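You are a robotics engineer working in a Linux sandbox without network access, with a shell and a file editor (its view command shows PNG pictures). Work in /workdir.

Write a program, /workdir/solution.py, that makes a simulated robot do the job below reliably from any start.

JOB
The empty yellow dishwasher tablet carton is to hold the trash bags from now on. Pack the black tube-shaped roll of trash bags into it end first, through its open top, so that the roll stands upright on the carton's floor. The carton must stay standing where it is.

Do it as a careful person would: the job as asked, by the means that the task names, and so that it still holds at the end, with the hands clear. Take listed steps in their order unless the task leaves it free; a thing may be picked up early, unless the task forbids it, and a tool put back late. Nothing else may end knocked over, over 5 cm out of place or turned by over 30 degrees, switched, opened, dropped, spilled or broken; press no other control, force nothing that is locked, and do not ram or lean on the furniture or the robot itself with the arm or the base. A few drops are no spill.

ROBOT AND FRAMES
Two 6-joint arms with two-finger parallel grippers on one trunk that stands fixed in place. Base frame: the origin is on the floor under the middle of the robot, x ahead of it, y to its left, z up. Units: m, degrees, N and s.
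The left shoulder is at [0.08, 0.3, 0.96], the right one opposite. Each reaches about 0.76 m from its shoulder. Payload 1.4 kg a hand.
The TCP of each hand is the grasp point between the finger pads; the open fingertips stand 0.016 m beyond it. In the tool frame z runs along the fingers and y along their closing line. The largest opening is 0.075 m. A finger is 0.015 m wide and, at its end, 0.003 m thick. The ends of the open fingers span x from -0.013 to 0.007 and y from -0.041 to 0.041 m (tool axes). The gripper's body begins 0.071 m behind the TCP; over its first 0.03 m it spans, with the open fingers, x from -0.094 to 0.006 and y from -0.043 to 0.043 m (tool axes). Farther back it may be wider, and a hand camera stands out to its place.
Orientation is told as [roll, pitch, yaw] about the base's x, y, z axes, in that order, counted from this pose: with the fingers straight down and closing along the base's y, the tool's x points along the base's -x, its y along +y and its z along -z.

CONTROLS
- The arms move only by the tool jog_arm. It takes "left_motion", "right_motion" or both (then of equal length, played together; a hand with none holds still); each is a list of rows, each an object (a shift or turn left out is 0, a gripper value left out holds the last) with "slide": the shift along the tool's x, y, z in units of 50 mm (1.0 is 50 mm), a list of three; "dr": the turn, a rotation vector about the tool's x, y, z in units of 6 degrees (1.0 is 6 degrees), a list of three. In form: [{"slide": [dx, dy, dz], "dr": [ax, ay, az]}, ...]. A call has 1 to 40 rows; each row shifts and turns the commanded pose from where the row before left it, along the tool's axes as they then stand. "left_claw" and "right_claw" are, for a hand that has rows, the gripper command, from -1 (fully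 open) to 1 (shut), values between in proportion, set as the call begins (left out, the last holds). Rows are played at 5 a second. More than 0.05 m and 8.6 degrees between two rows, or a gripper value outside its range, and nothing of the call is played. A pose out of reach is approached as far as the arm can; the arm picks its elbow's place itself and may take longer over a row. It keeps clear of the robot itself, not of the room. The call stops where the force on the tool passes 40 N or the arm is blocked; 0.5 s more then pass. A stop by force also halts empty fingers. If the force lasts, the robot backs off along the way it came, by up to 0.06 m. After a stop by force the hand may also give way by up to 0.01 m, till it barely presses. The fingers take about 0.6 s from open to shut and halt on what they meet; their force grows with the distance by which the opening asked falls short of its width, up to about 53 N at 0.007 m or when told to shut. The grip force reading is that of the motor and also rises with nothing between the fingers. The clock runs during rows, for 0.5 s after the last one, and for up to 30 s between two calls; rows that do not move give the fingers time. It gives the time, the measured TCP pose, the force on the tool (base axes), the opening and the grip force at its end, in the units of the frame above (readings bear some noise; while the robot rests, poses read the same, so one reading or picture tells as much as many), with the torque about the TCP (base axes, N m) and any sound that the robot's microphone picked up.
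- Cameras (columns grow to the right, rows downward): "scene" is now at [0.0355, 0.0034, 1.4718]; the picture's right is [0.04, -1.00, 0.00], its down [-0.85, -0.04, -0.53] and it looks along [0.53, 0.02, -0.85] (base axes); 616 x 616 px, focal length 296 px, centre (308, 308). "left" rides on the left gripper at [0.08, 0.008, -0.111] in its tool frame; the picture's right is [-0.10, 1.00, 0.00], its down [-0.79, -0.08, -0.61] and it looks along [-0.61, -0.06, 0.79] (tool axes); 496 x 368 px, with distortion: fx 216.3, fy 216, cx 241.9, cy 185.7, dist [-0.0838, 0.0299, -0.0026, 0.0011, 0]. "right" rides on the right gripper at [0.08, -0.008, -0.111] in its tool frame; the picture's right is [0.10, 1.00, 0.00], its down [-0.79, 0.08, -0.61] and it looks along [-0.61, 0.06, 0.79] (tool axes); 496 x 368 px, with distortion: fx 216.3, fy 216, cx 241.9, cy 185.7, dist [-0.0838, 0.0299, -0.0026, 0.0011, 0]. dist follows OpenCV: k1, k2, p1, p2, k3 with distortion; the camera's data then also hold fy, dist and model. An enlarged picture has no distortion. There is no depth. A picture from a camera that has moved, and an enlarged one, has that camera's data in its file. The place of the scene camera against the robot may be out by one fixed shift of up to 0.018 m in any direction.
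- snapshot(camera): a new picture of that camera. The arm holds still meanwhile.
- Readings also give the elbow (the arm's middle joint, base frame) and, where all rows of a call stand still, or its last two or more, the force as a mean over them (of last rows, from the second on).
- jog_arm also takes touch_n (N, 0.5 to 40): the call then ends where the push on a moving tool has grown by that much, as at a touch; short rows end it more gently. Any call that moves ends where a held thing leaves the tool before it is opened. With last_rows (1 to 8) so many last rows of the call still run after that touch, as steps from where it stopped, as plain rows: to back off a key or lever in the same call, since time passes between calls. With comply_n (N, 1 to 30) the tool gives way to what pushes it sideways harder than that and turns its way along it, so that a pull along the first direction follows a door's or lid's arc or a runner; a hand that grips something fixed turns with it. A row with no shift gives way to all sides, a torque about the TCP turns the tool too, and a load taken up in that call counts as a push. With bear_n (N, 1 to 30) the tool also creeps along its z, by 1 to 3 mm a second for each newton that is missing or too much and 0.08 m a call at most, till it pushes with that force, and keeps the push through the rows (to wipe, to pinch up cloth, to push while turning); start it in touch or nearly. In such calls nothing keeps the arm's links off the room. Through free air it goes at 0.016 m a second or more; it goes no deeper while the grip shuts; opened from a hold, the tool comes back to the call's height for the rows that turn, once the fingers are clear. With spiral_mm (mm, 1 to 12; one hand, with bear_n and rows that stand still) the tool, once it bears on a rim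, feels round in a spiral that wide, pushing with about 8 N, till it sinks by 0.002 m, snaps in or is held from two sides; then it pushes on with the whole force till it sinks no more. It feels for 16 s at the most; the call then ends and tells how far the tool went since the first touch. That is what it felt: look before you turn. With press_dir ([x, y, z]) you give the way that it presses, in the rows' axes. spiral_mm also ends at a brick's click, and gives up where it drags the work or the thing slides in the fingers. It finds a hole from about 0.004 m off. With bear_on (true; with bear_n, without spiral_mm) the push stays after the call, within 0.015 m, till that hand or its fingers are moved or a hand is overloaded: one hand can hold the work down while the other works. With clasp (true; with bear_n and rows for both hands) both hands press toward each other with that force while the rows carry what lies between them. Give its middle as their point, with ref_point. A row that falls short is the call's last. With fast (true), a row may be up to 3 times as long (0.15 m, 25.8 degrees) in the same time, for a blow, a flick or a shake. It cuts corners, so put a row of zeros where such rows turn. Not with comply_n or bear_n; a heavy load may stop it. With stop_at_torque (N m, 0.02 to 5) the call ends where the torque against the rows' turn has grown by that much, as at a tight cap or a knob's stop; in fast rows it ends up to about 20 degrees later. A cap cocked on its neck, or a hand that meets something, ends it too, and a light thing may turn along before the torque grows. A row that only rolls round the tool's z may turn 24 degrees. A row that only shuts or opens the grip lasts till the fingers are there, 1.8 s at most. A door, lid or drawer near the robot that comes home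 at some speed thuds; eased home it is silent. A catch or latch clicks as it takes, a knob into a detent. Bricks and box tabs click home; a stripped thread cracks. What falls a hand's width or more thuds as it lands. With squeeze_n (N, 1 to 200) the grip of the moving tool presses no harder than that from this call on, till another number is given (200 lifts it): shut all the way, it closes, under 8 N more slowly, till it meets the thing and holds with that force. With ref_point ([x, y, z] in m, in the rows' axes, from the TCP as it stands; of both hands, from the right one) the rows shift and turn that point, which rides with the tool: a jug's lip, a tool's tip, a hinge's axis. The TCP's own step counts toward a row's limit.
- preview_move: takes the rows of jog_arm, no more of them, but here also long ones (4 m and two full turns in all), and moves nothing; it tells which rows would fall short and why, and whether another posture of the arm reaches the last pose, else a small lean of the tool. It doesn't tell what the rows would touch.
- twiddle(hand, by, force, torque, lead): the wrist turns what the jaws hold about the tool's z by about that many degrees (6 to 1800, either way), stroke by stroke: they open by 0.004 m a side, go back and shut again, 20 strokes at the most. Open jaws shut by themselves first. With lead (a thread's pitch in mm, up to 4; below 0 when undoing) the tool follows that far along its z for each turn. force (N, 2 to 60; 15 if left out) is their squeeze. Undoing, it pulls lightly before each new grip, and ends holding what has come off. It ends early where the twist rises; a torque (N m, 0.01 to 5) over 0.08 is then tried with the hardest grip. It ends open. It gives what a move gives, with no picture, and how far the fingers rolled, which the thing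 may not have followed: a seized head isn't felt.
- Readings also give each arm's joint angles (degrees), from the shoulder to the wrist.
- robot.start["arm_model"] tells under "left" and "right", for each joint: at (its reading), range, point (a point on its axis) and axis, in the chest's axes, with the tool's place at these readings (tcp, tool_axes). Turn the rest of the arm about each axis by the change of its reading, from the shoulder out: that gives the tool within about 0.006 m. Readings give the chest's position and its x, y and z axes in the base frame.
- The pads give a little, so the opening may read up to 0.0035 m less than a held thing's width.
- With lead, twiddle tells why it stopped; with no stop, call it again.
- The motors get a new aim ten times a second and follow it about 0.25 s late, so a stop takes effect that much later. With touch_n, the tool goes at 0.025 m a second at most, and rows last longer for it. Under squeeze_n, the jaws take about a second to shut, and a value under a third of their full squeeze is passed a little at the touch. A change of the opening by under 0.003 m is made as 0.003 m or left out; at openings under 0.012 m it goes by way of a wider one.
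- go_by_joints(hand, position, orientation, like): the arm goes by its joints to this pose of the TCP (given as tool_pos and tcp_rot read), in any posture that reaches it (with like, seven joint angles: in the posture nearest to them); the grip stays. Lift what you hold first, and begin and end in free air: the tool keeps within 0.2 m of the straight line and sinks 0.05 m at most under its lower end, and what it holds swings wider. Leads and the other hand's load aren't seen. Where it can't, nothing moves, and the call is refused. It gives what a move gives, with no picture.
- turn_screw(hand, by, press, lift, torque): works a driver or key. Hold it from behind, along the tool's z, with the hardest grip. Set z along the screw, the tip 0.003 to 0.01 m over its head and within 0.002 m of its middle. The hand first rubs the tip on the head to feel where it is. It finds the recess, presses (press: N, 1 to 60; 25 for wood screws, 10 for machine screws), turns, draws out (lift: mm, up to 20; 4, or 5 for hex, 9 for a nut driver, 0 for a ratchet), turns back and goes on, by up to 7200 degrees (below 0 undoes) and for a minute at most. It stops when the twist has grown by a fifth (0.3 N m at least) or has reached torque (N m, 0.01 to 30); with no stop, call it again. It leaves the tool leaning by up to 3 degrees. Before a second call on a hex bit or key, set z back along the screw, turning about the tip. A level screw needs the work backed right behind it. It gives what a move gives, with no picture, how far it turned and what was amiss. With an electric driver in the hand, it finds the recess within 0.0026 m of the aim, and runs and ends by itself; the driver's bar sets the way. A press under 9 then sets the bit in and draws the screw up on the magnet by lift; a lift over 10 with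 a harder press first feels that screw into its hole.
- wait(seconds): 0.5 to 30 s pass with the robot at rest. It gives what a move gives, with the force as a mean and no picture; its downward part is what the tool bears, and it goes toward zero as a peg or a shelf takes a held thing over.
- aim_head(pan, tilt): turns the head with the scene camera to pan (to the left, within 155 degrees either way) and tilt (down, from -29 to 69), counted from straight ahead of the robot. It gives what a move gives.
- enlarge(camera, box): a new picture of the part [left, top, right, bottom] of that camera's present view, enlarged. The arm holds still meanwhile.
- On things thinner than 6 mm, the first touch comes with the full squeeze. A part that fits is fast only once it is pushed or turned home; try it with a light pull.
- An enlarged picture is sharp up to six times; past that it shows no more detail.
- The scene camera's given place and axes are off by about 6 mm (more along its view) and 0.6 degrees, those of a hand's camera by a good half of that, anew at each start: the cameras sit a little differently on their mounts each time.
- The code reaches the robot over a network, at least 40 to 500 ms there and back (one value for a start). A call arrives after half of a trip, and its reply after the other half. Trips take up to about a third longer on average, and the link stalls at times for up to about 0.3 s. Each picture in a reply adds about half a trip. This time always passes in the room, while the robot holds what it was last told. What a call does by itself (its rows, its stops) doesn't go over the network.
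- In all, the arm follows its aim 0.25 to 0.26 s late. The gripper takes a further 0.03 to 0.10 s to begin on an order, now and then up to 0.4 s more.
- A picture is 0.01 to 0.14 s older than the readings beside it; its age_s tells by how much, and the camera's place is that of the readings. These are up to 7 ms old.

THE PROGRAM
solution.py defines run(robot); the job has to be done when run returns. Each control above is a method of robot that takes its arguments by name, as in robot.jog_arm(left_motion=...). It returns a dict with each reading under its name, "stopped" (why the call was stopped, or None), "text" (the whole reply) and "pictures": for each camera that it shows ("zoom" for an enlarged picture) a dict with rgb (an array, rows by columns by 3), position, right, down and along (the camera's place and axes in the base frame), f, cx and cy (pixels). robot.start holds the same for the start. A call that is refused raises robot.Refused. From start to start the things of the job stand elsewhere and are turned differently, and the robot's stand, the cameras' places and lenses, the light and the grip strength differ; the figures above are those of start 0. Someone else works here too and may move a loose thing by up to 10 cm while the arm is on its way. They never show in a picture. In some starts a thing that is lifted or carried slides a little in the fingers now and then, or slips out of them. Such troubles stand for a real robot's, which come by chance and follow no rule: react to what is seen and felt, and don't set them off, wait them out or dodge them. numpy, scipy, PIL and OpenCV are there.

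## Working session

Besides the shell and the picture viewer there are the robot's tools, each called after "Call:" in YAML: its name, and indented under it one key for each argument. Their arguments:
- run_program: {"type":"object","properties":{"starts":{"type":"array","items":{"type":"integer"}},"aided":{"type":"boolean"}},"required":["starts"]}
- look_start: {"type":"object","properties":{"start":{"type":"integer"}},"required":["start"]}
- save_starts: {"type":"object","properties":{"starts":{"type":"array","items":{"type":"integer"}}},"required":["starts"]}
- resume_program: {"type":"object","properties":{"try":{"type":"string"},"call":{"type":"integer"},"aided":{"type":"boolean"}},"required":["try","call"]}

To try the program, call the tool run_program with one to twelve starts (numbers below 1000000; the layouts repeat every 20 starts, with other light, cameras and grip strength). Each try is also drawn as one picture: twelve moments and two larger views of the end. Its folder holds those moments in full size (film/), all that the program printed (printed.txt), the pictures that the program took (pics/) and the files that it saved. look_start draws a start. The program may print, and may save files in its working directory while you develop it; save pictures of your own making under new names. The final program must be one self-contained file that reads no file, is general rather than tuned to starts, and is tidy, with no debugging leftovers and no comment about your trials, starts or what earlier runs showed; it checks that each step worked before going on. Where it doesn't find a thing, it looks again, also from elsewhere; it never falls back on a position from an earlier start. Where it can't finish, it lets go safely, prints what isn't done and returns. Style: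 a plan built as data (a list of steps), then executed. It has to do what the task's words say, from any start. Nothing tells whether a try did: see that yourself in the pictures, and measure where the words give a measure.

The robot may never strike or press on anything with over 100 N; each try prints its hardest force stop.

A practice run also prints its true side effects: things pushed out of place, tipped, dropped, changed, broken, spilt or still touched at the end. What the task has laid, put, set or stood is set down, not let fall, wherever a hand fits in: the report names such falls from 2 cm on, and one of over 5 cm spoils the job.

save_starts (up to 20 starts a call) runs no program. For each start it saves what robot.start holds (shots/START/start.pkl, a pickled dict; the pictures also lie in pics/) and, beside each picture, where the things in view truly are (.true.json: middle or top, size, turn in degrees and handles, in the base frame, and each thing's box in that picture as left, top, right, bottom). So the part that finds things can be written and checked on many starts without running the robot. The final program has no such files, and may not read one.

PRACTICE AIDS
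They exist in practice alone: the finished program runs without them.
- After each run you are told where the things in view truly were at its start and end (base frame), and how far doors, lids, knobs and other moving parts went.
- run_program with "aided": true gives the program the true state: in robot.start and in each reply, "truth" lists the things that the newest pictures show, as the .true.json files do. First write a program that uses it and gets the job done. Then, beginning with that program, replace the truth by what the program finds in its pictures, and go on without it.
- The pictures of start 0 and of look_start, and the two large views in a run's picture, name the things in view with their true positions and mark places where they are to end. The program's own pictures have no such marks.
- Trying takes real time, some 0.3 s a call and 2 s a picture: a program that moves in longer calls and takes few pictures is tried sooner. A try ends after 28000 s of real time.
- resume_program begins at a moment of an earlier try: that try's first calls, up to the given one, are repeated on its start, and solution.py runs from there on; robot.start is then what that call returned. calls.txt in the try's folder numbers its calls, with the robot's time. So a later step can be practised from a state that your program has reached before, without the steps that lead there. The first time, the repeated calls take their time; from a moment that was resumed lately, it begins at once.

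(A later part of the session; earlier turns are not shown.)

View /tmp/a.png

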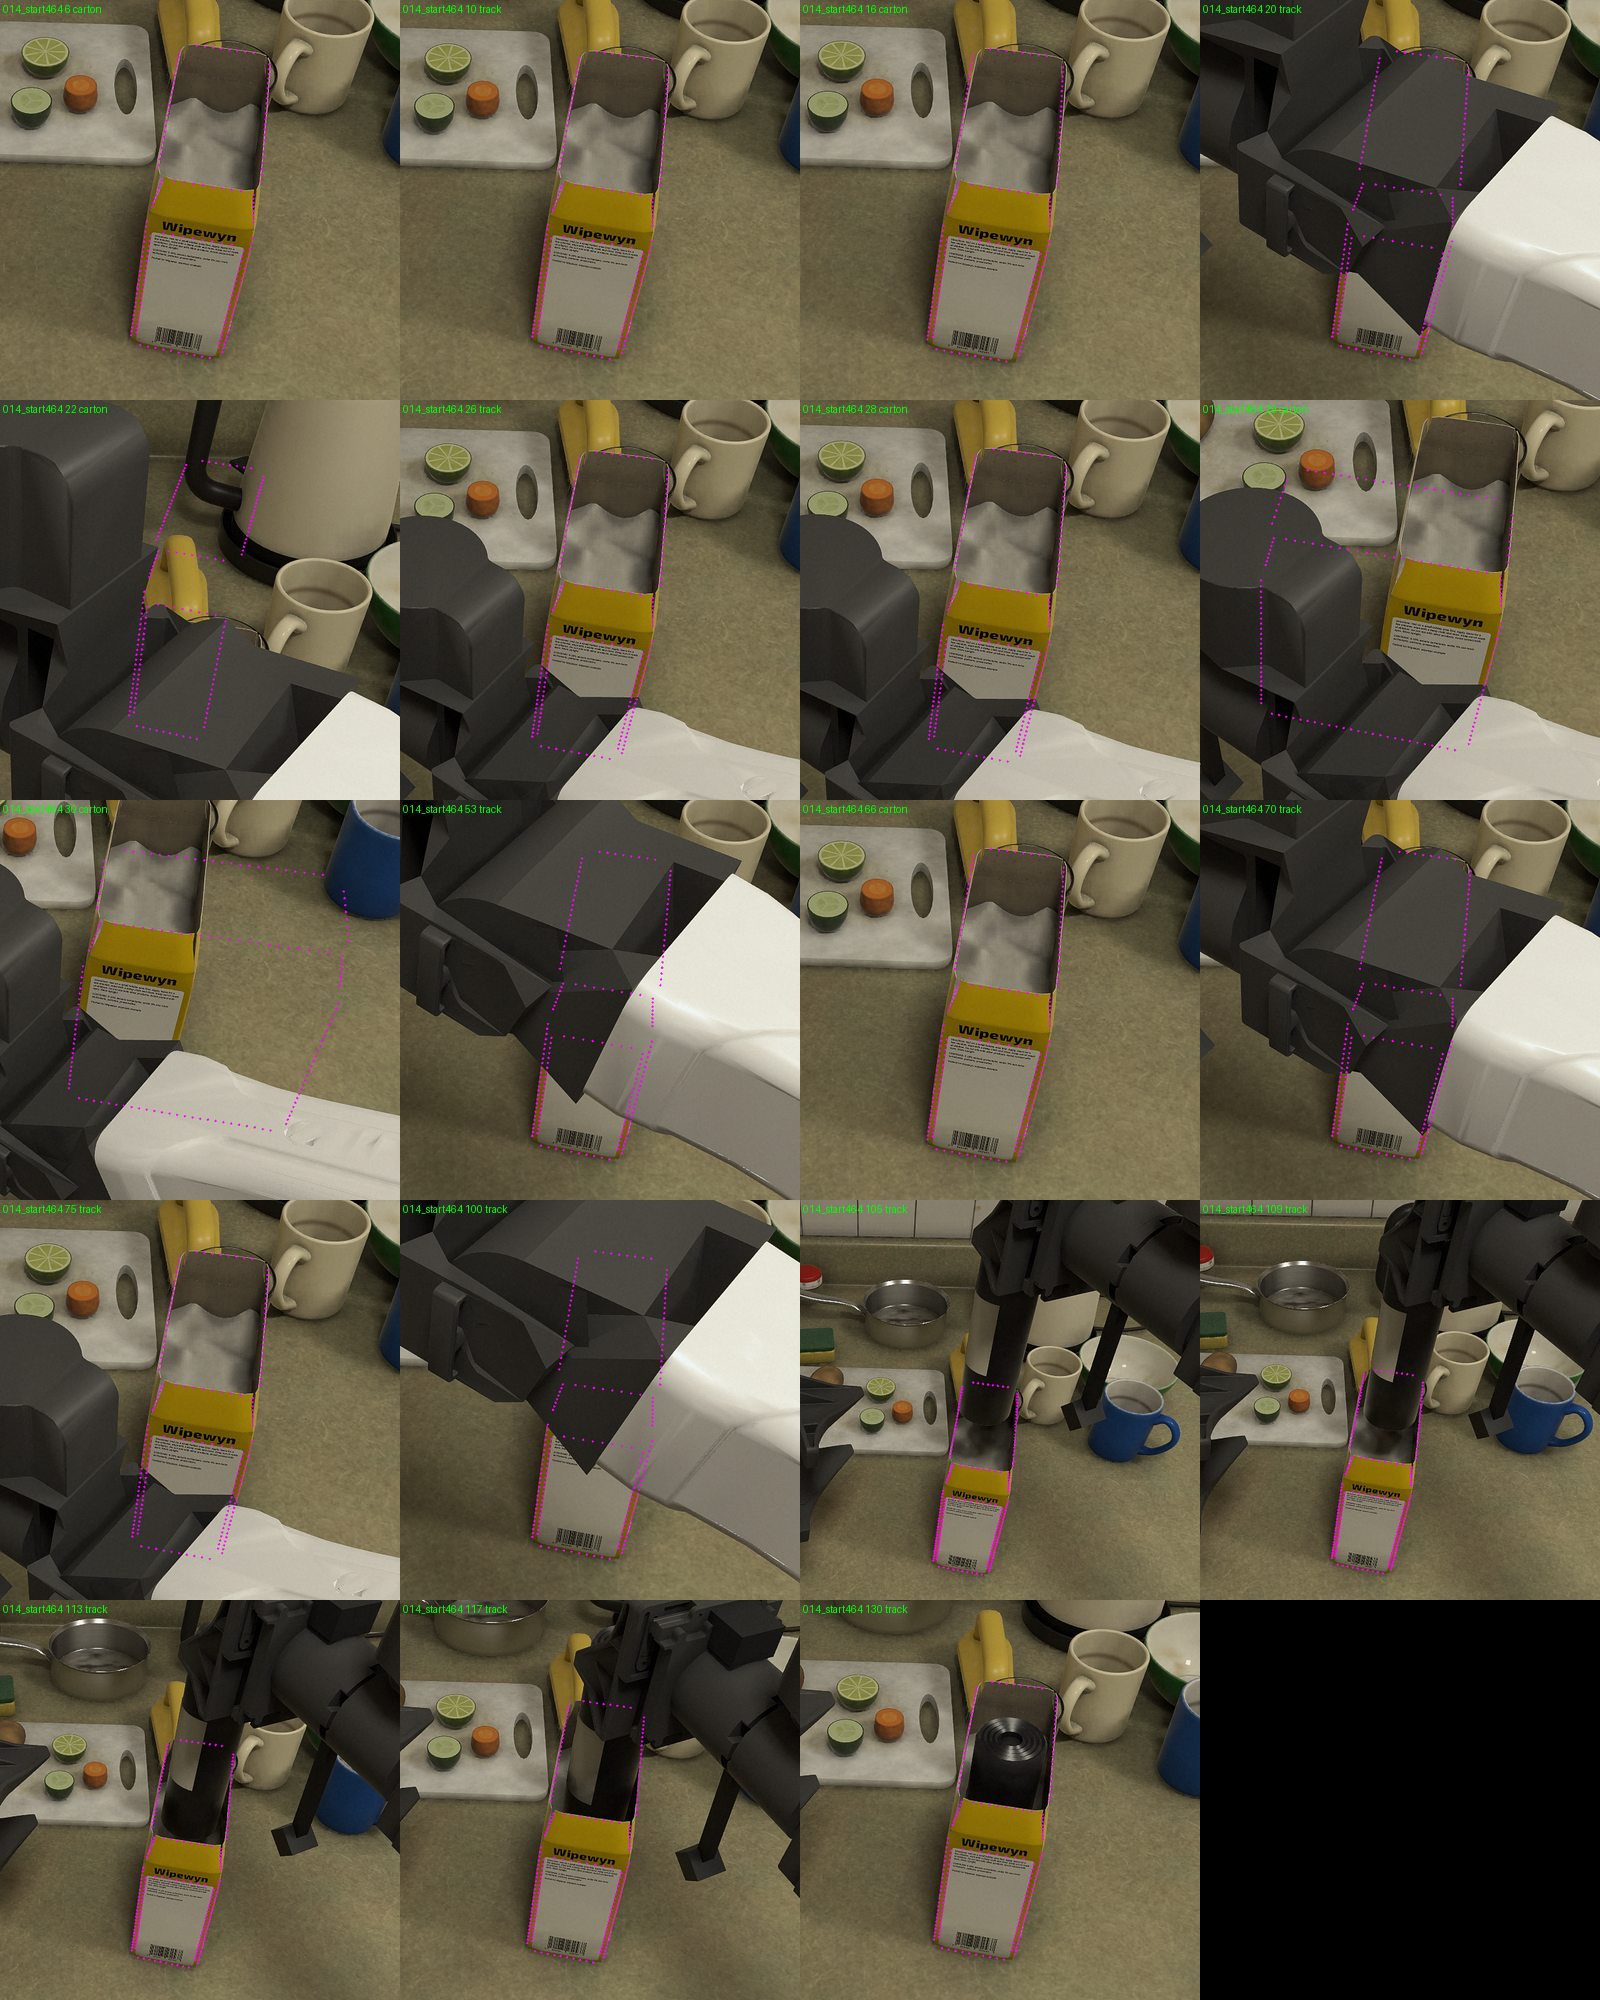

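```bash
cd /workdir && cat build.sh && wc -l src/*.py dev/wrap.py dev/stage_move.py && cat src/e_job.py
```

```text
#!/bin/bash
cd /workdir
if [ "$1" = final ]; then cat src/*.py | grep -v '#DEV$' > solution.py; else cat src/*.py dev/wrap.py > solution.py; fi
python -c "import solution" && wc -l solution.py
  133 src/a_geometry.py
  280 src/b_vision.py
   55 src/c_find.py
  158 src/d_robot.py
  475 src/e_job.py
   42 dev/wrap.py
   29 dev/stage_move.py
 1172 total


# ---------------------------------------------------------------- choosing grasps and places

def corners(pose, half, low, high):
    return pose.apply([[a * half[0], b * half[1], z] for a in (-1, 1) for b in (-1, 1) for z in (low, high)])


def carton_corners(carton, high=CARTON_HEIGHT):
    return corners(carton, CARTON_BODY, 0, high)


def roll_corners(roll, high=ROLL_LENGTH):
    return corners(roll, [ROLL_RADIUS] * 2, 0, high)


def clearance(points, carton):
    """How near points come to the carton, seen from above."""
    beyond = np.abs(carton.inverse().apply(points)[..., :2]) - CARTON_BODY
    return (np.linalg.norm(np.maximum(beyond, 0), axis=-1) + np.minimum(beyond.max(-1), 0)).min()


def side_grasp(foot, azimuth):
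    """The level tool that holds an upright roll with its foot there."""
    axes = tool_axes(azimuth)
    return Pose(foot + ROLL_TOP - axes @ TOP_IN_HAND, axes)


def rest_pose(arm, swing=0):
    return Pose(arm.base + REST_RADIUS * heading(arm.sign * swing) + TRAVEL_Z * Z, tool_axes(arm.sign * swing))


def carrying_pose(arm, point):
    """The level tool above a point, drawn in as far as that height asks."""
    radius = min(np.linalg.norm((point - arm.base)[:2]), CARRY_RADIUS)
    return Pose(arm.base + radius * heading(arm.bearing(point)) + CARRY_Z * Z, tool_axes(arm.bearing(point)))


def choose_side_grasp(arm, foot, carton, least_room):
    """How an arm can take a standing roll and lift it, clear of the carton; None if it cannot."""
    if clearance(np.linspace(foot, carrying_pose(arm, foot).p, 8), carton) < ROLL_RADIUS + least_room:
        return None
    grasps = {swing: side_grasp(foot, arm.bearing(foot) + swing) for swing in range(-60, 61, 5)}
    room = {swing: clearance(grasp.apply(HAND_FOOTPRINT), carton) for swing, grasp in grasps.items()}
    for swing in sorted(grasps, key=lambda swing: abs(swing) * 1.5e-4 - min(room[swing], 0.02)):
        grasp = grasps[swing]
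        if room[swing] > least_room and all(map(arm.reaches, (grasp, backed(grasp, STAND_OFFS[-1]), grasp.shifted(0.12 * Z)))):
            return grasp
    return None


def choose_spot(arm, carton, spare=0.0):
    """How far along the carton an arm can put the roll in, with some reach to spare; None if nowhere."""
    away = heading(arm.bearing(carton.p))
    for along in np.array([-0.018, -0.033]) * (carton.R[:, 0] @ away):
        foot = carton.apply([along, 0, CARTON_HEIGHT + 0.02]) + spare * away
        if arm.reaches(side_grasp(foot, arm.bearing(foot)).shifted(LOADED_SAG * Z)):
            return along
    return None


def watch_poses(eye, carton, head, height):
    """Poses from which a hand's camera sees the carton at a wide angle to the head's view."""
    arm, poses = eye.arm, []
    for angle in WATCH_ANGLES:
        azimuth = azimuth_of(carton.p - head) - arm.sign * angle
        axes = tool_axes(azimuth + arm.sign * 17, 8, arm.sign * 90)
        camera = np.r_[carton.p[:2], height] - WATCH_DISTANCE * heading(azimuth)
        poses.append(Pose(camera - axes @ eye.mount.p, axes))
    return [pose for pose in poses if arm.reaches(pose, 14)]


# ---------------------------------------------------------------- the job

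class Job:
    """What is known of the two things, and the steps that a plan is made of."""

    def __init__(self, robot):
        self.robot = robot
        self.arms = [Arm(robot, side) for side in ("left", "right")]
        self.eyes = {arm: HandCamera(robot, arm) for arm in self.arms}
        self.head = HeadCamera(robot)
        self.worker = self.arms[0]
        self.carton = self.roll = None  # poses in the base frame
        self.grasp = None  # the tool's pose for taking the roll
        self.grip = None  # the roll's pose in the tool frame, while it is held
        self.along = None  # where along the carton the roll goes in
        self.postings = 0  # how often a hand has been sent to watch
        self.failures = dict.fromkeys(self.arms, 0)
        self.packed = False

    @property
    def watcher(self):
        return self.arms[self.worker is self.arms[0]]

    def holds_roll(self):
        reply = self.robot.wait(seconds=0.5)
        for arm in self.arms:
            arm.read(reply)
        return self.grip is not None and self.worker.gap > 0.04

    def holding(self, foot, azimuth):
        """The tool's pose with the held roll upright and its foot there."""
        axes = tool_axes(azimuth)
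        axes = turn_onto(axes @ self.grip.axis, Z) @ axes
        return Pose(foot - axes @ self.grip.p, axes)

    def over_spot(self, height):
        foot = self.carton.apply([self.along, 0, height])
        return self.holding(foot, self.worker.bearing(foot))

    # ------------------------------------------------------------ looking

    def lookouts(self):
        """Takes up one way of looking at the counter after another."""
        for pan, tilt, swing in LOOKOUTS:
            for arm in self.arms if swing else ():
                arm.move(rest_pose(arm, swing))
            self.robot.aim_head(pan=pan, tilt=tilt)
            yield

    def sight_carton(self):
        """Searches the head's view for the carton. That it stands on the counter shows how the camera is off."""
        for guess in carton_guesses(self.head.look()):
            view = self.head.close_up(carton_corners(guess))
            fit = locate([view], carton_outline, guess, [0.03, 0.03, 0.02, 0.7, 0.7, 20], CARTON_MIDDLE, 8000)
            trace("carton", fit.pose.p * 1000, fit.pose.tilt, fit.support); keep("carton", view, carton_outline, fit.pose)  #DEV
            if fit.support > 0.72:
                self.carton = Pose(np.r_[fit.pose.p[:2], COUNTER_Z], turn(azimuth_of(fit.pose.R[:, 0]) * Z))
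                self.head.fix = self.carton @ fit.pose.inverse() @ self.head.fix
                return True
        return False

    def follow_carton(self, view):
        """Whether a view of the head shows the carton plainly near its last place, or half hidden right there."""
        fit = refine([view], carton_outline, self.carton, [0.03, 0.03, 0, 0, 0, 10], CARTON_MIDDLE)
        shift = np.abs(carton_corners(fit.pose) - carton_corners(self.carton)).max()
        trace("  carton moved", (fit.pose.p - self.carton.p) * 1000, fit.support); keep("track", view, carton_outline, fit.pose)  #DEV
        if fit.support > 0.75:
            self.carton = fit.pose
        view.carton = self.carton
        return fit.support > (0.5 if shift < 0.002 else 0.75)

    def sight_carton_again(self):
        return self.follow_carton(self.head.close_up(carton_corners(self.carton))) or self.sight_carton()

    def sight_roll(self, camera):
        """Searches a camera's view for the roll on the counter."""
        for guess in roll_guesses(camera.look(self.carton), COUNTER_Z, True):
            view = camera.close_up(roll_corners(guess), self.carton)
            fit = locate([view], roll_outline, guess, [0.02, 0.02, 0.002, 0.5, 0.5, 0], ROLL_MIDDLE)
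            trace("roll", fit.pose.p * 1000, fit.support, likeness(view, roll_outline, fit.pose)); keep("roll", view, roll_outline, fit.pose); judge(self, fit.pose)  #DEV
            if fit.support > 0.54 and fit.merit > 1 and clearance(fit.pose.p, self.carton) > 0.015:
                self.roll = Pose(np.r_[fit.pose.p[:2], COUNTER_Z], np.eye(3))
                return True
        return False

    def check_nothing_moved(self):
        """Looks whether the two things are still where the grasp was chosen for. The hand may hide either."""
        carton, roll = self.carton, self.roll
        self.sight_carton_again()
        swung = CARTON_BODY[0] * abs(self.carton.R[:, 0] @ carton.R[:, 1])
        require(np.linalg.norm(self.carton.p - carton.p) + swung < 0.01, "the carton has been moved")
        self.sight_roll(self.head)
        require(np.linalg.norm(self.roll.p - roll.p) < 0.01, "the roll has been moved")

    def sight_roll_ahead(self, shift, lean):
        """Finds the roll with the working hand's camera, and from it where the hand truly is."""
        arm = self.worker
        view = self.eyes[arm].between_fingers(self.carton)
        fit = locate([view], roll_outline, self.roll, [shift] * 3 + [lean, lean, 0], ROLL_TOP, 6000 if shift > 0.02 else 2000)
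        seen = fit.pose
        trace("ahead", arm.pose.inverse().apply(seen.apply(ROLL_TOP)) * 1000, (seen.apply(ROLL_TOP) - self.roll.apply(ROLL_TOP)) * 1000, rotvec_of(seen.R), fit.support, likeness(view, roll_outline, seen)); keep("ahead", view, roll_outline, seen)  #DEV
        require(fit.support > 0.62 and fit.merit > 1, "the roll is not ahead of the fingers")
        level = turn_onto(seen.axis, self.roll.axis)
        arm.correct(Pose(self.roll.apply(ROLL_TOP) + level @ (arm.pose.p - seen.apply(ROLL_TOP)), level @ arm.pose.R))

    def sight_grip(self):
        """Checks that the roll is in the fingers, and finds whether it has slid there."""
        arm = self.worker
        require(arm.gap > 0.04, "the roll has left the fingers")
        view = self.eyes[arm].between_fingers(self.carton)
        kept = refine([view], roll_outline, arm.pose @ self.grip, [0.0003] * 3 + [0.1] * 3, ROLL_TOP)
        slid = locate([view], roll_outline, arm.pose @ self.grip, [0.012, 0, 0.02, 0, 2, 0], ROLL_TOP, 1500)
        if slid.support > max(kept.support, 0.3) + 0.2:
            self.grip = arm.pose.inverse() @ slid.pose
        g = self.grip; trace("  grip", g.apply(ROLL_TOP) * 1000, np.degrees(g.axis[1:]), kept.support, slid.support); keep("grip", view, roll_outline, arm.pose @ g)  #DEV

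    def watch(self, arm, points):
        """A view of the carton and some points from a hand. The carton in it shows where the hand truly is."""
        eye = self.eyes[arm]
        view = eye.close_up(np.r_[carton_corners(self.carton), points])
        spread = [0.05, 0.05, 0.05, 7, 7, 9]
        fit = refine([view], carton_outline, self.carton, spread, CARTON_MIDDLE)
        if fit.support < 0.7:
            fit = max(fit, locate([view], carton_outline, self.carton, spread, CARTON_MIDDLE, 12000), key=lambda f: f.support)
        trace("  watch", (fit.pose.apply(CARTON_MIDDLE) - self.carton.apply(CARTON_MIDDLE)) * 1000, rotvec_of(fit.pose.R @ self.carton.R.T), fit.support); keep("watch", view, carton_outline, fit.pose)  #DEV
        require(fit.support > 0.55, f"the {arm.side} hand does not see the carton")
        arm.correct(self.carton @ fit.pose.inverse() @ arm.pose)
        view.pose, view.carton = arm.pose @ eye.mount, self.carton
        return view

    def two_views(self, points):
        """The carton and some points from the watching hand and from the head."""
        above = self.head.close_up(np.r_[carton_corners(self.carton), points])
        require(self.follow_carton(above), "the carton is no longer where it was")
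        return self.watch(self.watcher, points), above

    def sight_held_roll(self, doubts):
        """Finds the held roll from the side and from above. Gives its pose in the carton's frame."""
        arm = self.worker
        self.sight_grip()
        guess = arm.pose @ self.grip
        beside, above = self.two_views(roll_corners(guess, ROLL_LENGTH - 0.02))
        beside.ceiling, above.ceiling = arm.pose.p[2] - 0.015, arm.pose.p[2] - 0.045
        fits = []
        for doubt in doubts:
            spread = [doubt] * 3 + [min(350 * doubt, 6)] * 2 + [0]
            fits.append(locate([beside, above], roll_outline, guess, spread, ROLL_TOP, 5000))
            if fits[-1].support > 0.58:
                break
        fit = max(fits, key=lambda fit: fit.merit)
        r = self.carton.inverse() @ fit.pose; trace("held", r.p * 1000, np.degrees(r.axis[:2]), "surprise", (fit.pose.p - guess.p) * 1000, len(fits), fit.supports); keep("beside", beside, roll_outline, fit.pose); keep("above", above, roll_outline, fit.pose); judge(self, fit.pose)  #DEV
        require(fit.support > 0.45, "the held roll cannot be made out")
        arm.correct(fit.pose @ self.grip.inverse())
        return self.carton.inverse() @ fit.pose

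    def sight_packed_roll(self):
        """Whether the roll's top stands out of the carton as that of an upright roll on its floor does."""
        views = self.two_views(carton_corners(self.carton, ROLL_LENGTH + 0.02))
        fit = locate(views, roll_outline, self.carton.shifted(CARTON_FLOOR * Z), [0.042, 0.005, 0.004, 0.6, 0.6, 0], ROLL_TOP)
        r = self.carton.inverse() @ fit.pose; trace("end", r.p * 1000, np.degrees(r.axis[:2]), fit.supports, [likeness(v, roll_outline, fit.pose) for v in views]); keep("end1", views[0], roll_outline, fit.pose); keep("end2", views[1], roll_outline, fit.pose); judge(self, fit.pose)  #DEV
        self.packed = fit.merit > 0.92 and min(fit.likenesses) > 0.2
        return self.packed

    # ------------------------------------------------------------ steps: surveying

    def withdraw(self, arm):
        """Takes an empty hand straight up, and then to its rest."""
        if arm.gap < 0.07:
            arm.set_claw(-1)
        pose = arm.pose
        if pose.axis[2] < -0.7:
            pose = pose.shifted(-0.015 * heading(arm.bearing(pose.p)))
            upward = [pose.shifted(0.02 * Z * (pose.p[2] < 0.98)), at_height(pose, max(pose.p[2], 1.0))]
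        else:
            upward = [at_height(pose, max(pose.p[2], TRAVEL_Z))]
        arm.move(*upward, rest_pose(arm), step=0.03)

    def clear_hands(self):
        if self.holds_roll():
            self.withdraw(self.watcher)
            self.set_down()
        self.grip = None
        for arm in (self.worker, self.watcher):
            if np.linalg.norm(arm.pose.p - rest_pose(arm).p) > 0.05 or arm.gap < 0.07:
                self.withdraw(arm)
            arm.correct(arm.reading)

    def find_carton(self):
        require(any(self.sight_carton() for _ in self.lookouts()), "it is not to be seen standing")

    def find_roll(self):
        if self.sight_roll(self.head):
            return
        self.post_watcher(SEARCH_Z)
        if self.sight_packed_roll() or self.sight_roll(self.eyes[self.watcher]):
            return
        self.withdraw(self.watcher)
        require(any(self.sight_carton() and self.sight_roll(self.head) for _ in self.lookouts()), "it is not to be seen")

    def choose_hand(self):
        """Prefers a hand that has room to take the roll, reaches the carton easily and has not failed before."""
        def drawbacks(arm):
            return choose_spot(arm, self.carton) is None, self.failures[arm] + (choose_spot(arm, self.carton, 0.03) is None)

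        if self.packed:
            return
        for least_room, arm in product((0.015, 0.004), sorted(self.arms, key=drawbacks)):
            self.grasp = choose_side_grasp(arm, self.roll.p, self.carton, least_room)
            if self.grasp is not None:
                self.worker, self.along = arm, choose_spot(arm, self.carton)
                trace("hand", arm.side, azimuth_of(self.grasp.axis) - arm.bearing(self.grasp.p), self.along)  #DEV
                return
        raise Setback("neither hand can get at the roll")

    # ------------------------------------------------------------ steps: taking the roll

    def approach(self):
        arm, grasp = self.worker, self.grasp
        far, near = next(filter(arm.reaches, (backed(grasp, distance) for distance in STAND_OFFS))), backed(grasp, STAND_OFFS[-1])
        arm.move(at_height(arm.pose, TRAVEL_Z), at_height(far, TRAVEL_Z), step=0.03)
        self.check_nothing_moved()
        arm.move(far.shifted(0.025 * Z), step=0.02)
        self.check_nothing_moved()
        self.eyes[arm].calibrate()
        self.sight_roll_ahead(0.04, 7)
        arm.settle(near, within=0.006, step=0.02)
        self.sight_roll_ahead(0.012, 4)

    def close_in(self):
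        arm, grasp = self.worker, self.grasp
        for _ in range(4):
            arm.settle(grasp, within=0.0025, step=0.01)
            self.sight_roll_ahead(0.01, 2.5)
            miss = grasp.inverse() @ arm.pose
            if np.abs(miss.p).max() < 0.003 and np.abs(rotvec_of(miss.R)).max() < 2:
                return
        require(np.linalg.norm(arm.pose.p - grasp.p) < 0.008, "the fingers do not get round the roll")

    def take_hold(self):
        arm = self.worker
        grip = arm.pose.inverse() @ Pose(self.roll.p, turn(azimuth_of(arm.pose.axis) * Z))
        arm.set_claw(1)
        require(0.044 < arm.gap < 0.058, "the fingers did not shut on the roll")
        view = self.eyes[arm].between_fingers(self.carton)
        fit = locate([view], roll_outline, arm.pose @ grip, [0.004] * 3 + [1.5, 1.5, 0], ROLL_TOP, 1000)
        self.grip = arm.pose.inverse() @ fit.pose if fit.support > 0.5 else grip
        g = self.grip; trace("  grip", g.apply(ROLL_TOP) * 1000, np.degrees(g.axis[1:]), fit.support); keep("grip", view, roll_outline, fit.pose)  #DEV

    def lift(self):
        arm = self.worker
        start, high = arm.pose, carrying_pose(arm, arm.pose.p)
        nose_up = Pose(np.zeros(3), turn(-4 * Y))  # the load will tip the hand down by about that much
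        arm.move(start.shifted(0.03 * Z) @ nose_up, start.shifted(0.13 * Z) @ nose_up, high @ nose_up, step=0.02)
        arm.settle(high, within=0.008)
        self.sight_grip()
        require(self.grip.apply(ROLL_TOP)[0] < -0.006, "the roll has slid too far down in the fingers")

    def set_down(self):
        """Stands the held roll on the counter, near its old place but where a hand that reaches the carton gets at it."""
        arm = self.worker
        packers = [other for other in self.arms if choose_spot(other, self.carton) is not None]
        shares = np.linspace(0, 1, 7)
        feet = [self.roll.p + (self.carton.p - self.roll.p) * [a, b, 0] for a in shares[::3] for b in shares]
        feet.sort(key=lambda foot: np.linalg.norm(foot - self.roll.p))

        def suits(foot):
            return all(choose_side_grasp(other, foot, self.carton, 0.02) for other in {arm, *packers[-1:]})

        foot = self.roll.p if arm in packers else next(filter(suits, feet), self.roll.p)
        grasp = choose_side_grasp(arm, foot, self.carton, 0) or self.grasp
        self.rise()
        down = self.holding(foot, azimuth_of(grasp.axis))
        arm.move(carrying_pose(arm, foot), down.shifted(0.13 * Z), step=0.02)
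        self.sight_grip()
        down = self.holding(foot, azimuth_of(grasp.axis))
        arm.settle(down.shifted(0.03 * Z), within=0.004, play=0.006)
        arm.move(down.shifted(-0.015 * Z), step=0.005)
        self.let_go()

    # ------------------------------------------------------------ steps: packing

    def rise(self):
        if self.worker.pose.p[2] < CARRY_Z - 0.008:
            self.worker.move(at_height(self.worker.pose, CARRY_Z), step=0.012)

    def carry(self):
        self.rise()
        require(self.sight_carton_again(), "the carton is not to be seen standing")
        self.along = choose_spot(self.worker, self.carton)
        require(self.along is not None, "the carton is out of this hand's reach")
        self.worker.settle(self.over_spot(CARTON_HEIGHT + 0.035), within=0.005, play=0.006, step=0.02, tries=3)

    def post_watcher(self, height=WATCH_Z):
        """Brings the free hand's camera beside the carton, each time to another place."""
        arm = self.watcher
        poses = watch_poses(self.eyes[arm], self.carton, self.head.overview.pose.p, height)
        require(poses, "no hand reaches a view of the carton from the side")
        pose = poses[self.postings % len(poses)]
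        self.postings += 1
        arm.move(at_height(arm.pose, height + 0.05), pose.shifted(0.05 * Z), pose, step=0.03)

    def line_up(self):
        self.sight_held_roll((0.013, 0.035))
        for height in (0.016, 0.012, 0.012, 0.012, 0.012):
            self.worker.settle(self.over_spot(CARTON_HEIGHT + height), play=0.006, step=0.008)
            roll = self.sight_held_roll((0.005, 0.013))
            if roll.p[2] < CARTON_HEIGHT + 0.02 and abs(roll.p[1]) < 0.002 and abs(roll.p[0] - self.along) < 0.006 and roll.tilt < 2:
                return
        raise Setback("the roll does not come to rest over the opening")

    def lower(self):
        arm = self.worker
        for height in (0.15, 0.105):
            arm.move(self.over_spot(height), step=0.007)
            roll = self.sight_held_roll((0.004, 0.013))
            require(roll.p[2] < height + 0.016, "the roll is caught on the carton")
        arm.settle(self.over_spot(0.055), within=0.003, play=0.008, step=0.008, tries=2)
        self.sight_grip()
        lowest = max(CARTON_FLOOR, CARTON_HEIGHT + FINGER_UNDERSIDE + 0.001 - self.grip.inverse().p[2])
        for above in (0.012, 0.003, 0):
            arm.move(self.over_spot(lowest + above), step=0.005)
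        trace("lowest", lowest * 1000, (self.carton.inverse() @ arm.pose @ self.grip).p * 1000); self.head.close_up(carton_corners(self.carton)); judge(self, arm.pose @ self.grip); self.eyes[self.watcher].close_up(carton_corners(self.carton, 0.21))  #DEV
        require((arm.pose @ self.grip).p[2] - COUNTER_Z < lowest + 0.014, "the roll does not go all the way down")

    def let_go(self):
        self.grip = None
        self.worker.set_claw(-1)
        require(self.worker.gap > 0.065, "the fingers did not open")
        self.worker.move(self.worker.pose.shifted(0.04 * Z), step=0.012)
        self.withdraw(self.worker)

    def inspect(self):
        require(self.sight_packed_roll(), "the roll is not seen standing in the carton")


# ---------------------------------------------------------------- the plan

@dataclass
class Step:
    name: str
    action: Callable
    back: int = None  # after a setback with the roll still held, go on from so many steps back


CLEAR = [Step("clear the hands", Job.clear_hands)]
SURVEY = CLEAR + [
    Step("find the carton", Job.find_carton),
    Step("find the roll", Job.find_roll),
    Step("choose a hand", Job.choose_hand),
]
TAKE = [
    Step("bring the hand in front of the roll", Job.approach),
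    Step("bring the fingers round the roll", Job.close_in),
    Step("take hold of the roll", Job.take_hold),
    Step("lift the roll", Job.lift),
]
PASS_ON = [Step("stand the roll where the other hand reaches it", Job.set_down)]
PACK = [
    Step("carry the roll over the carton", Job.carry),
    Step("bring the other hand's camera alongside", Job.post_watcher, back=1),
    Step("line the roll up with the opening", Job.line_up, back=2),
    Step("lower the roll into the carton", Job.lower, back=3),
    Step("let go of the roll", Job.let_go),
    Step("check that the roll stands in the carton", Job.inspect),
]


def plan_for(job):
    """The steps that the survey calls for."""
    if job.packed:
        return []
    return TAKE + (PASS_ON if job.along is None else PACK)


def execute(job, plan):
    """Carries out a plan. Tells whether it got to the end."""
    index, retries = 0, RETRIES
    while index < len(plan):
        step = plan[index]
        trace("==", step.name)  #DEV
        try:
            step.action(job)
            index += 1
        except (Setback, job.robot.Refused) as setback:
            print(f"Could not {step.name}: {setback}.")
            trace("SETBACK", step.name, setback)  #DEV
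            if step.back is None or retries == 0 or not job.holds_roll():
                return False
            index, retries = index - step.back, retries - 1
    return True


def run(robot):
    job = Job(robot)
    for _ in range(ROUNDS):
        if execute(job, SURVEY) and not execute(job, plan_for(job)):
            job.failures[job.worker] += 1
        if job.packed:
            break
    clear = execute(job, CLEAR) or execute(job, CLEAR)
    print("Done: the roll stands in the carton." if job.packed else "Not done: the roll does not stand in the carton.")
    if not clear:
        print("Not done: the hands are not clear.")
```

```bash
cd /workdir && cat src/a_geometry.py src/d_robot.py
```

```text
import warnings
from dataclasses import dataclass
from itertools import product
from typing import Callable

import cv2
import numpy as np
from scipy.optimize import least_squares
from scipy.spatial.transform import Rotation

# Known sizes, in metres.
COUNTER_Z = 0.91
CARTON_BODY = np.array([0.073, 0.034])  # half length and half width
CARTON_RIM = np.array([0.069, 0.0315])
CARTON_EDGES = {  # from and to in mm, and points on it; mirrored for the other faces
    "side rim": ((-58, 31.5, 175), (58, 31.5, 175), 23),
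    "end rim": ((69.1, -20, 174.6), (69.1, 20, 174.6), 8),
    "side foot": ((-65, 34, 0), (65, 34, 0), 26),
    "end foot": ((73.2, -26, 0), (73.2, 26, 0), 10),
    "side flap": ((70.3, 31.4, 150), (66, 29.4, 172), 8),
    "end flap": ((70.4, 31.7, 150), (67.7, 27.9, 172), 8),
    "corner": ((72.9, 33.7, 10), (72.8, 33.6, 138), 26),
    "panel top": ((73, -22, 129), (73, 22, 129), 8),
    "panel edge": ((73, 30, 15), (73, 30, 125), 22),
}
CARTON_HEIGHT = 0.175
CARTON_FLOOR = 0.003
ROLL_RADIUS = 0.0258
ROLL_LENGTH = 0.19
ROLL_BEVEL = 0.0012
ROLL_BAND = (0.057, 0.127)  # the label lies between these heights, the rest is black

X, Y, Z = np.eye(3)
CARTON_MIDDLE = 0.12 * Z
ROLL_MIDDLE = ROLL_LENGTH / 2 * Z
ROLL_TOP = ROLL_LENGTH * Z
FINGERS_DOWN = np.diag([-1.0, 1.0, -1.0])
FINGER_EDGES = [  # of one open finger, in the tool frame: from, to, points on it, way out
    ([0.0057, 0.0401, 0.0152], [0.0058, 0.0448, -0.0110], 8, Y),
    ([0.0058, 0.0448, -0.0110], [0.0059, 0.0610, -0.0497], 12, Y),
    ([-0.0126, 0.0375, 0.0084], [-0.0918, 0.0377, -0.0944], 14, -Y),
    ([0.0057, 0.0376, 0.0152], [0.0057, 0.0404, 0.0152], 3, Z),
]
FINGER_BOX = [70, 5, 410, 257]  # the part of a hand camera's picture that holds the fingers and what is between them
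FINGER_UNDERSIDE = 0.007
HAND_FOOTPRINT = np.array([[0, side * np.interp(z, [-0.06, 0.016], [0.065, 0.042]), z]
                           for z in np.arange(0.016, -0.3, -0.01) for side in (-1, 0, 1)])

# How the job is done.
TOP_IN_HAND = np.array([-0.022, 0, -0.002])  # the middle of the roll's top, in the tool frame
STAND_OFFS = (0.12, 0.09, 0.055)  # how far short of the roll the hand may stop to look
REST_RADIUS = 0.26
TRAVEL_Z = 1.24
CARRY_Z = 1.285
CARRY_RADIUS = 0.58
LOADED_SAG = 0.025
WATCH_Z = 1.14
SEARCH_Z = 1.21  # a hand that watches from this height is clear of a standing roll
WATCH_DISTANCE = 0.28
WATCH_ANGLES = (75, 60, 90, 45, 30)  # between the views of the head and of the watching hand
LOOKOUTS = [(3, 46, 0), (22, 42, 40), (-18, 42, 40), (3, 58, 20)]  # head pan, head tilt, hands swung aside
STILL = {"slide": [0, 0, 0]}
ROUNDS = 6
RETRIES = 3


# ---------------------------------------------------------------- geometry

def unit(v):
    v = np.asarray(v, float)
    return v / (np.linalg.norm(v, axis=-1, keepdims=True) + 1e-12)


def turn(rotvec):
    """Rotation matrices of rotation vectors given in degrees."""
    return Rotation.from_rotvec(rotvec, degrees=True).as_matrix()


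def rotvec_of(matrix):
    return Rotation.from_matrix(matrix).as_rotvec(degrees=True)


def turn_onto(a, b):
    """The smallest rotation that takes the direction a to the direction b."""
    normal = np.cross(a, b)
    return turn(unit(normal) * np.degrees(np.arctan2(np.linalg.norm(normal), a @ b)))


def heading(azimuth):
    return turn(azimuth * Z) @ X


def azimuth_of(v):
    return float(np.degrees(np.arctan2(v[1], v[0])))


def tool_axes(azimuth, dip=0.0, twist=0.0):
    """The tool's axes with the fingers pointing along an azimuth, dipped below level."""
    return turn(azimuth * Z) @ turn((dip - 90) * Y) @ FINGERS_DOWN @ turn(twist * Z)


@dataclass
class Pose:
    p: np.ndarray
    R: np.ndarray

    def __matmul__(self, other):
        return Pose(self.p + self.R @ other.p, self.R @ other.R)

    def inverse(self):
        return Pose(-self.R.T @ self.p, self.R.T)

    def apply(self, points):
        return np.asarray(points) @ self.R.T + self.p

    def shifted(self, by):
        return Pose(self.p + by, self.R)

    @property
    def axis(self):
        return self.R[:, 2]

    @property
    def tilt(self):
        return float(np.degrees(np.arccos(np.clip(self.R[2, 2], -1, 1))))


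def backed(pose, distance):
    return pose.shifted(-distance * pose.axis)


def at_height(pose, z):
    return Pose(np.r_[pose.p[:2], z], pose.R)


# ---------------------------------------------------------------- the robot

class Setback(Exception):
    """A step did not work out."""


def require(condition, complaint):
    if not condition:
        raise Setback(complaint)


class Arm:
    """One arm. Its pose is the reading, corrected by what the cameras have shown."""

    def __init__(self, robot, side):
        self.robot, self.side = robot, side
        self.sign = 1 if side == "left" else -1
        model = robot.start["arm_model"][side]
        chest = Pose(np.array(robot.start["chest position"]), np.array(robot.start["chest axes"]).T)
        moving = [k for k, (low, high) in enumerate(model["range"]) if high > low]
        self.zero, self.limits, points, axes = (np.array(model[k])[moving] for k in ("at", "range", "point", "axis"))
        self.joint_points, self.joint_axes = chest.apply(points), unit(axes @ chest.R.T)
        self.zero_tool = chest @ Pose(np.array(model["tcp"]), np.array(model["tool_axes"]).T)
        self.base = self.joint_points[0] * [1, 1, 0]
        self.offset, self.skew = np.zeros(3), np.eye(3)
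        self.read(robot.start)
        self.aim = self.reading

    def read(self, reply):
        with warnings.catch_warnings():
            warnings.simplefilter("ignore")
            axes = Rotation.from_euler("xyz", reply[self.side + "_tcp_rot"], degrees=True).as_matrix()
        self.reading = Pose(np.array(reply[self.side + "_tool_pos"]), axes @ FINGERS_DOWN)
        self.gap = reply[self.side + "_finger_gap"]

    def corrected(self, reading):
        return Pose(reading.p + self.offset, reading.R @ self.skew)

    def uncorrected(self, pose):
        return Pose(pose.p - self.offset, pose.R @ self.skew.T)

    @property
    def pose(self):
        return self.corrected(self.reading)

    def correct(self, pose):
        """Takes note that the tool truly is at this pose."""
        self.offset, self.skew = pose.p - self.reading.p, self.reading.R.T @ pose.R

    def bearing(self, point):
        return azimuth_of(point - self.base)

    def reaches(self, pose, margin=4):
        """Whether joint angles that keep a margin from their limits give this pose."""
        wanted = self.uncorrected(pose)

        def miss(angles):
            tool = self.zero_tool
            for point, axes in zip(self.joint_points[::-1], turn(self.joint_axes * (angles - self.zero)[:, None])[::-1]):
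                tool = Pose(point - axes @ point, axes) @ tool
            return np.r_[tool.p - wanted.p, 0.003 * rotvec_of(tool.R @ wanted.R.T)]

        seed = [-np.clip(self.bearing(wanted.p), -90, 90), 0, 90, 0, 90, 0]
        fit = least_squares(miss, seed, bounds=(self.limits + [margin, -margin]).T, max_nfev=40)
        return np.linalg.norm(fit.fun) < 0.001

    def play(self, rows, **options):
        for first in range(0, len(rows), 40):
            reply = self.robot.jog_arm(**{self.side + "_motion": rows[first:first + 40]}, **options)
            self.read(reply)
            if reply["stopped"]:
                self.aim = self.reading
                raise Setback(f"the {self.side} arm was stopped: {reply['stopped']}")

    def move(self, *poses, step=0.025):
        """Goes through poses in straight lines, allowing for the present lag behind the command."""
        lag = self.reading.inverse() @ self.aim
        rows = []
        for pose in poses:
            aim = self.uncorrected(pose) @ lag
            shift, rotvec = aim.p - self.aim.p, rotvec_of(self.aim.R.T @ aim.R)
            count = int(max(np.linalg.norm(shift) / step, np.linalg.norm(rotvec) / 6)) + 1
            for _ in range(count):
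                rows.append({"slide": (self.aim.R.T @ shift / count / 0.05).tolist(), "dr": (rotvec / count / 6).tolist()})
                self.aim = Pose(self.aim.p + shift / count, self.aim.R @ turn(rotvec / count))
        self.play(rows + [STILL])
        trace(self.side, "move", self.pose.p * 1000, "err", (self.pose.p - pose.p) * 1000, rotvec_of(pose.R.T @ self.pose.R), "lag", (self.reading.p - self.aim.p) * 1000, self.gap * 1000)  #DEV

    def settle(self, pose, within=0.0015, play=0.0, step=0.015, tries=4):
        """Goes to a pose, and again while sag and friction leave the tool off it. play: how far its height may be off."""
        height = pose.p[2]
        for _ in range(tries):
            self.move(pose, step=step)
            pose = at_height(pose, np.clip(self.pose.p[2], height - play, height + play))
            if np.linalg.norm(self.pose.p - pose.p) < within and np.linalg.norm(rotvec_of(pose.R.T @ self.pose.R)) < 1:
                return

    def set_claw(self, claw):
        self.play([STILL] * 5, **{self.side + "_claw": claw})


class HeadCamera:
    def __init__(self, robot):
        self.robot = robot
        self.fix = Pose(np.zeros(3), np.eye(3))
        self.overview = None

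    def look(self, carton=None):
        picture = self.robot.snapshot(camera="scene")["pictures"]["scene"]
        self.overview = View(picture, self.fix @ camera_pose(picture), carton)
        return self.overview

    def close_up(self, points, carton=None):
        pixels = self.overview.project(points)
        middle, half = (pixels.min(0) + pixels.max(0)) / 2, max(np.ptp(pixels, axis=0).max() / 2 + 12, 52)
        box = np.clip([middle - half, middle + half], 0, self.overview.size)
        require(np.ptp(box, axis=0).min() > 20, "the head camera is turned away")
        picture = self.robot.enlarge(camera="scene", box=box.astype(int).ravel().tolist())["pictures"]["zoom"]
        return View(picture, self.fix @ camera_pose(picture), carton)


class HandCamera:
    def __init__(self, robot, arm):
        self.robot, self.arm = robot, arm
        picture = robot.start["pictures"][arm.side]
        self.whole = View(picture, arm.reading.inverse() @ camera_pose(picture))
        self.mount = self.whole.pose
        self.calibrated = False

    def enlarge(self, box, carton=None):
        picture = self.robot.enlarge(camera=self.arm.side, box=box)["pictures"]["zoom"]
        self.arm.reading = camera_pose(picture) @ self.whole.pose.inverse()
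        return View(picture, self.arm.pose @ self.mount, carton)

    def look(self, carton=None):
        return self.enlarge([0, 0, *self.whole.size.tolist()], carton)

    def close_up(self, points, carton=None):
        pixels = self.whole.project(self.arm.pose.inverse().apply(points))
        box = np.clip([pixels.min(0) - 15, pixels.max(0) + 15], 0, self.whole.size)
        require(np.ptp(box, axis=0).min() > 20, f"the {self.arm.side} camera is turned away")
        return self.enlarge(box.astype(int).ravel().tolist(), carton)

    def between_fingers(self, carton=None):
        return self.enlarge(FINGER_BOX, carton)

    def calibrate(self):
        """Finds from the open fingers where the camera sits on the hand."""
        if self.calibrated:
            return
        view = self.between_fingers()
        fit = locate([view], finger_outline, self.arm.pose, [0.009] * 3 + [0] * 3, np.zeros(3), 1500)
        trace("fingers", self.arm.pose.inverse().apply(fit.pose.p) * 1000, fit.support); keep("fingers", view, finger_outline, fit.pose)  #DEV
        if fit.support > 0.7:
            self.mount = self.mount.shifted(-self.arm.pose.inverse().apply(fit.pose.p))
            self.calibrated = True
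```

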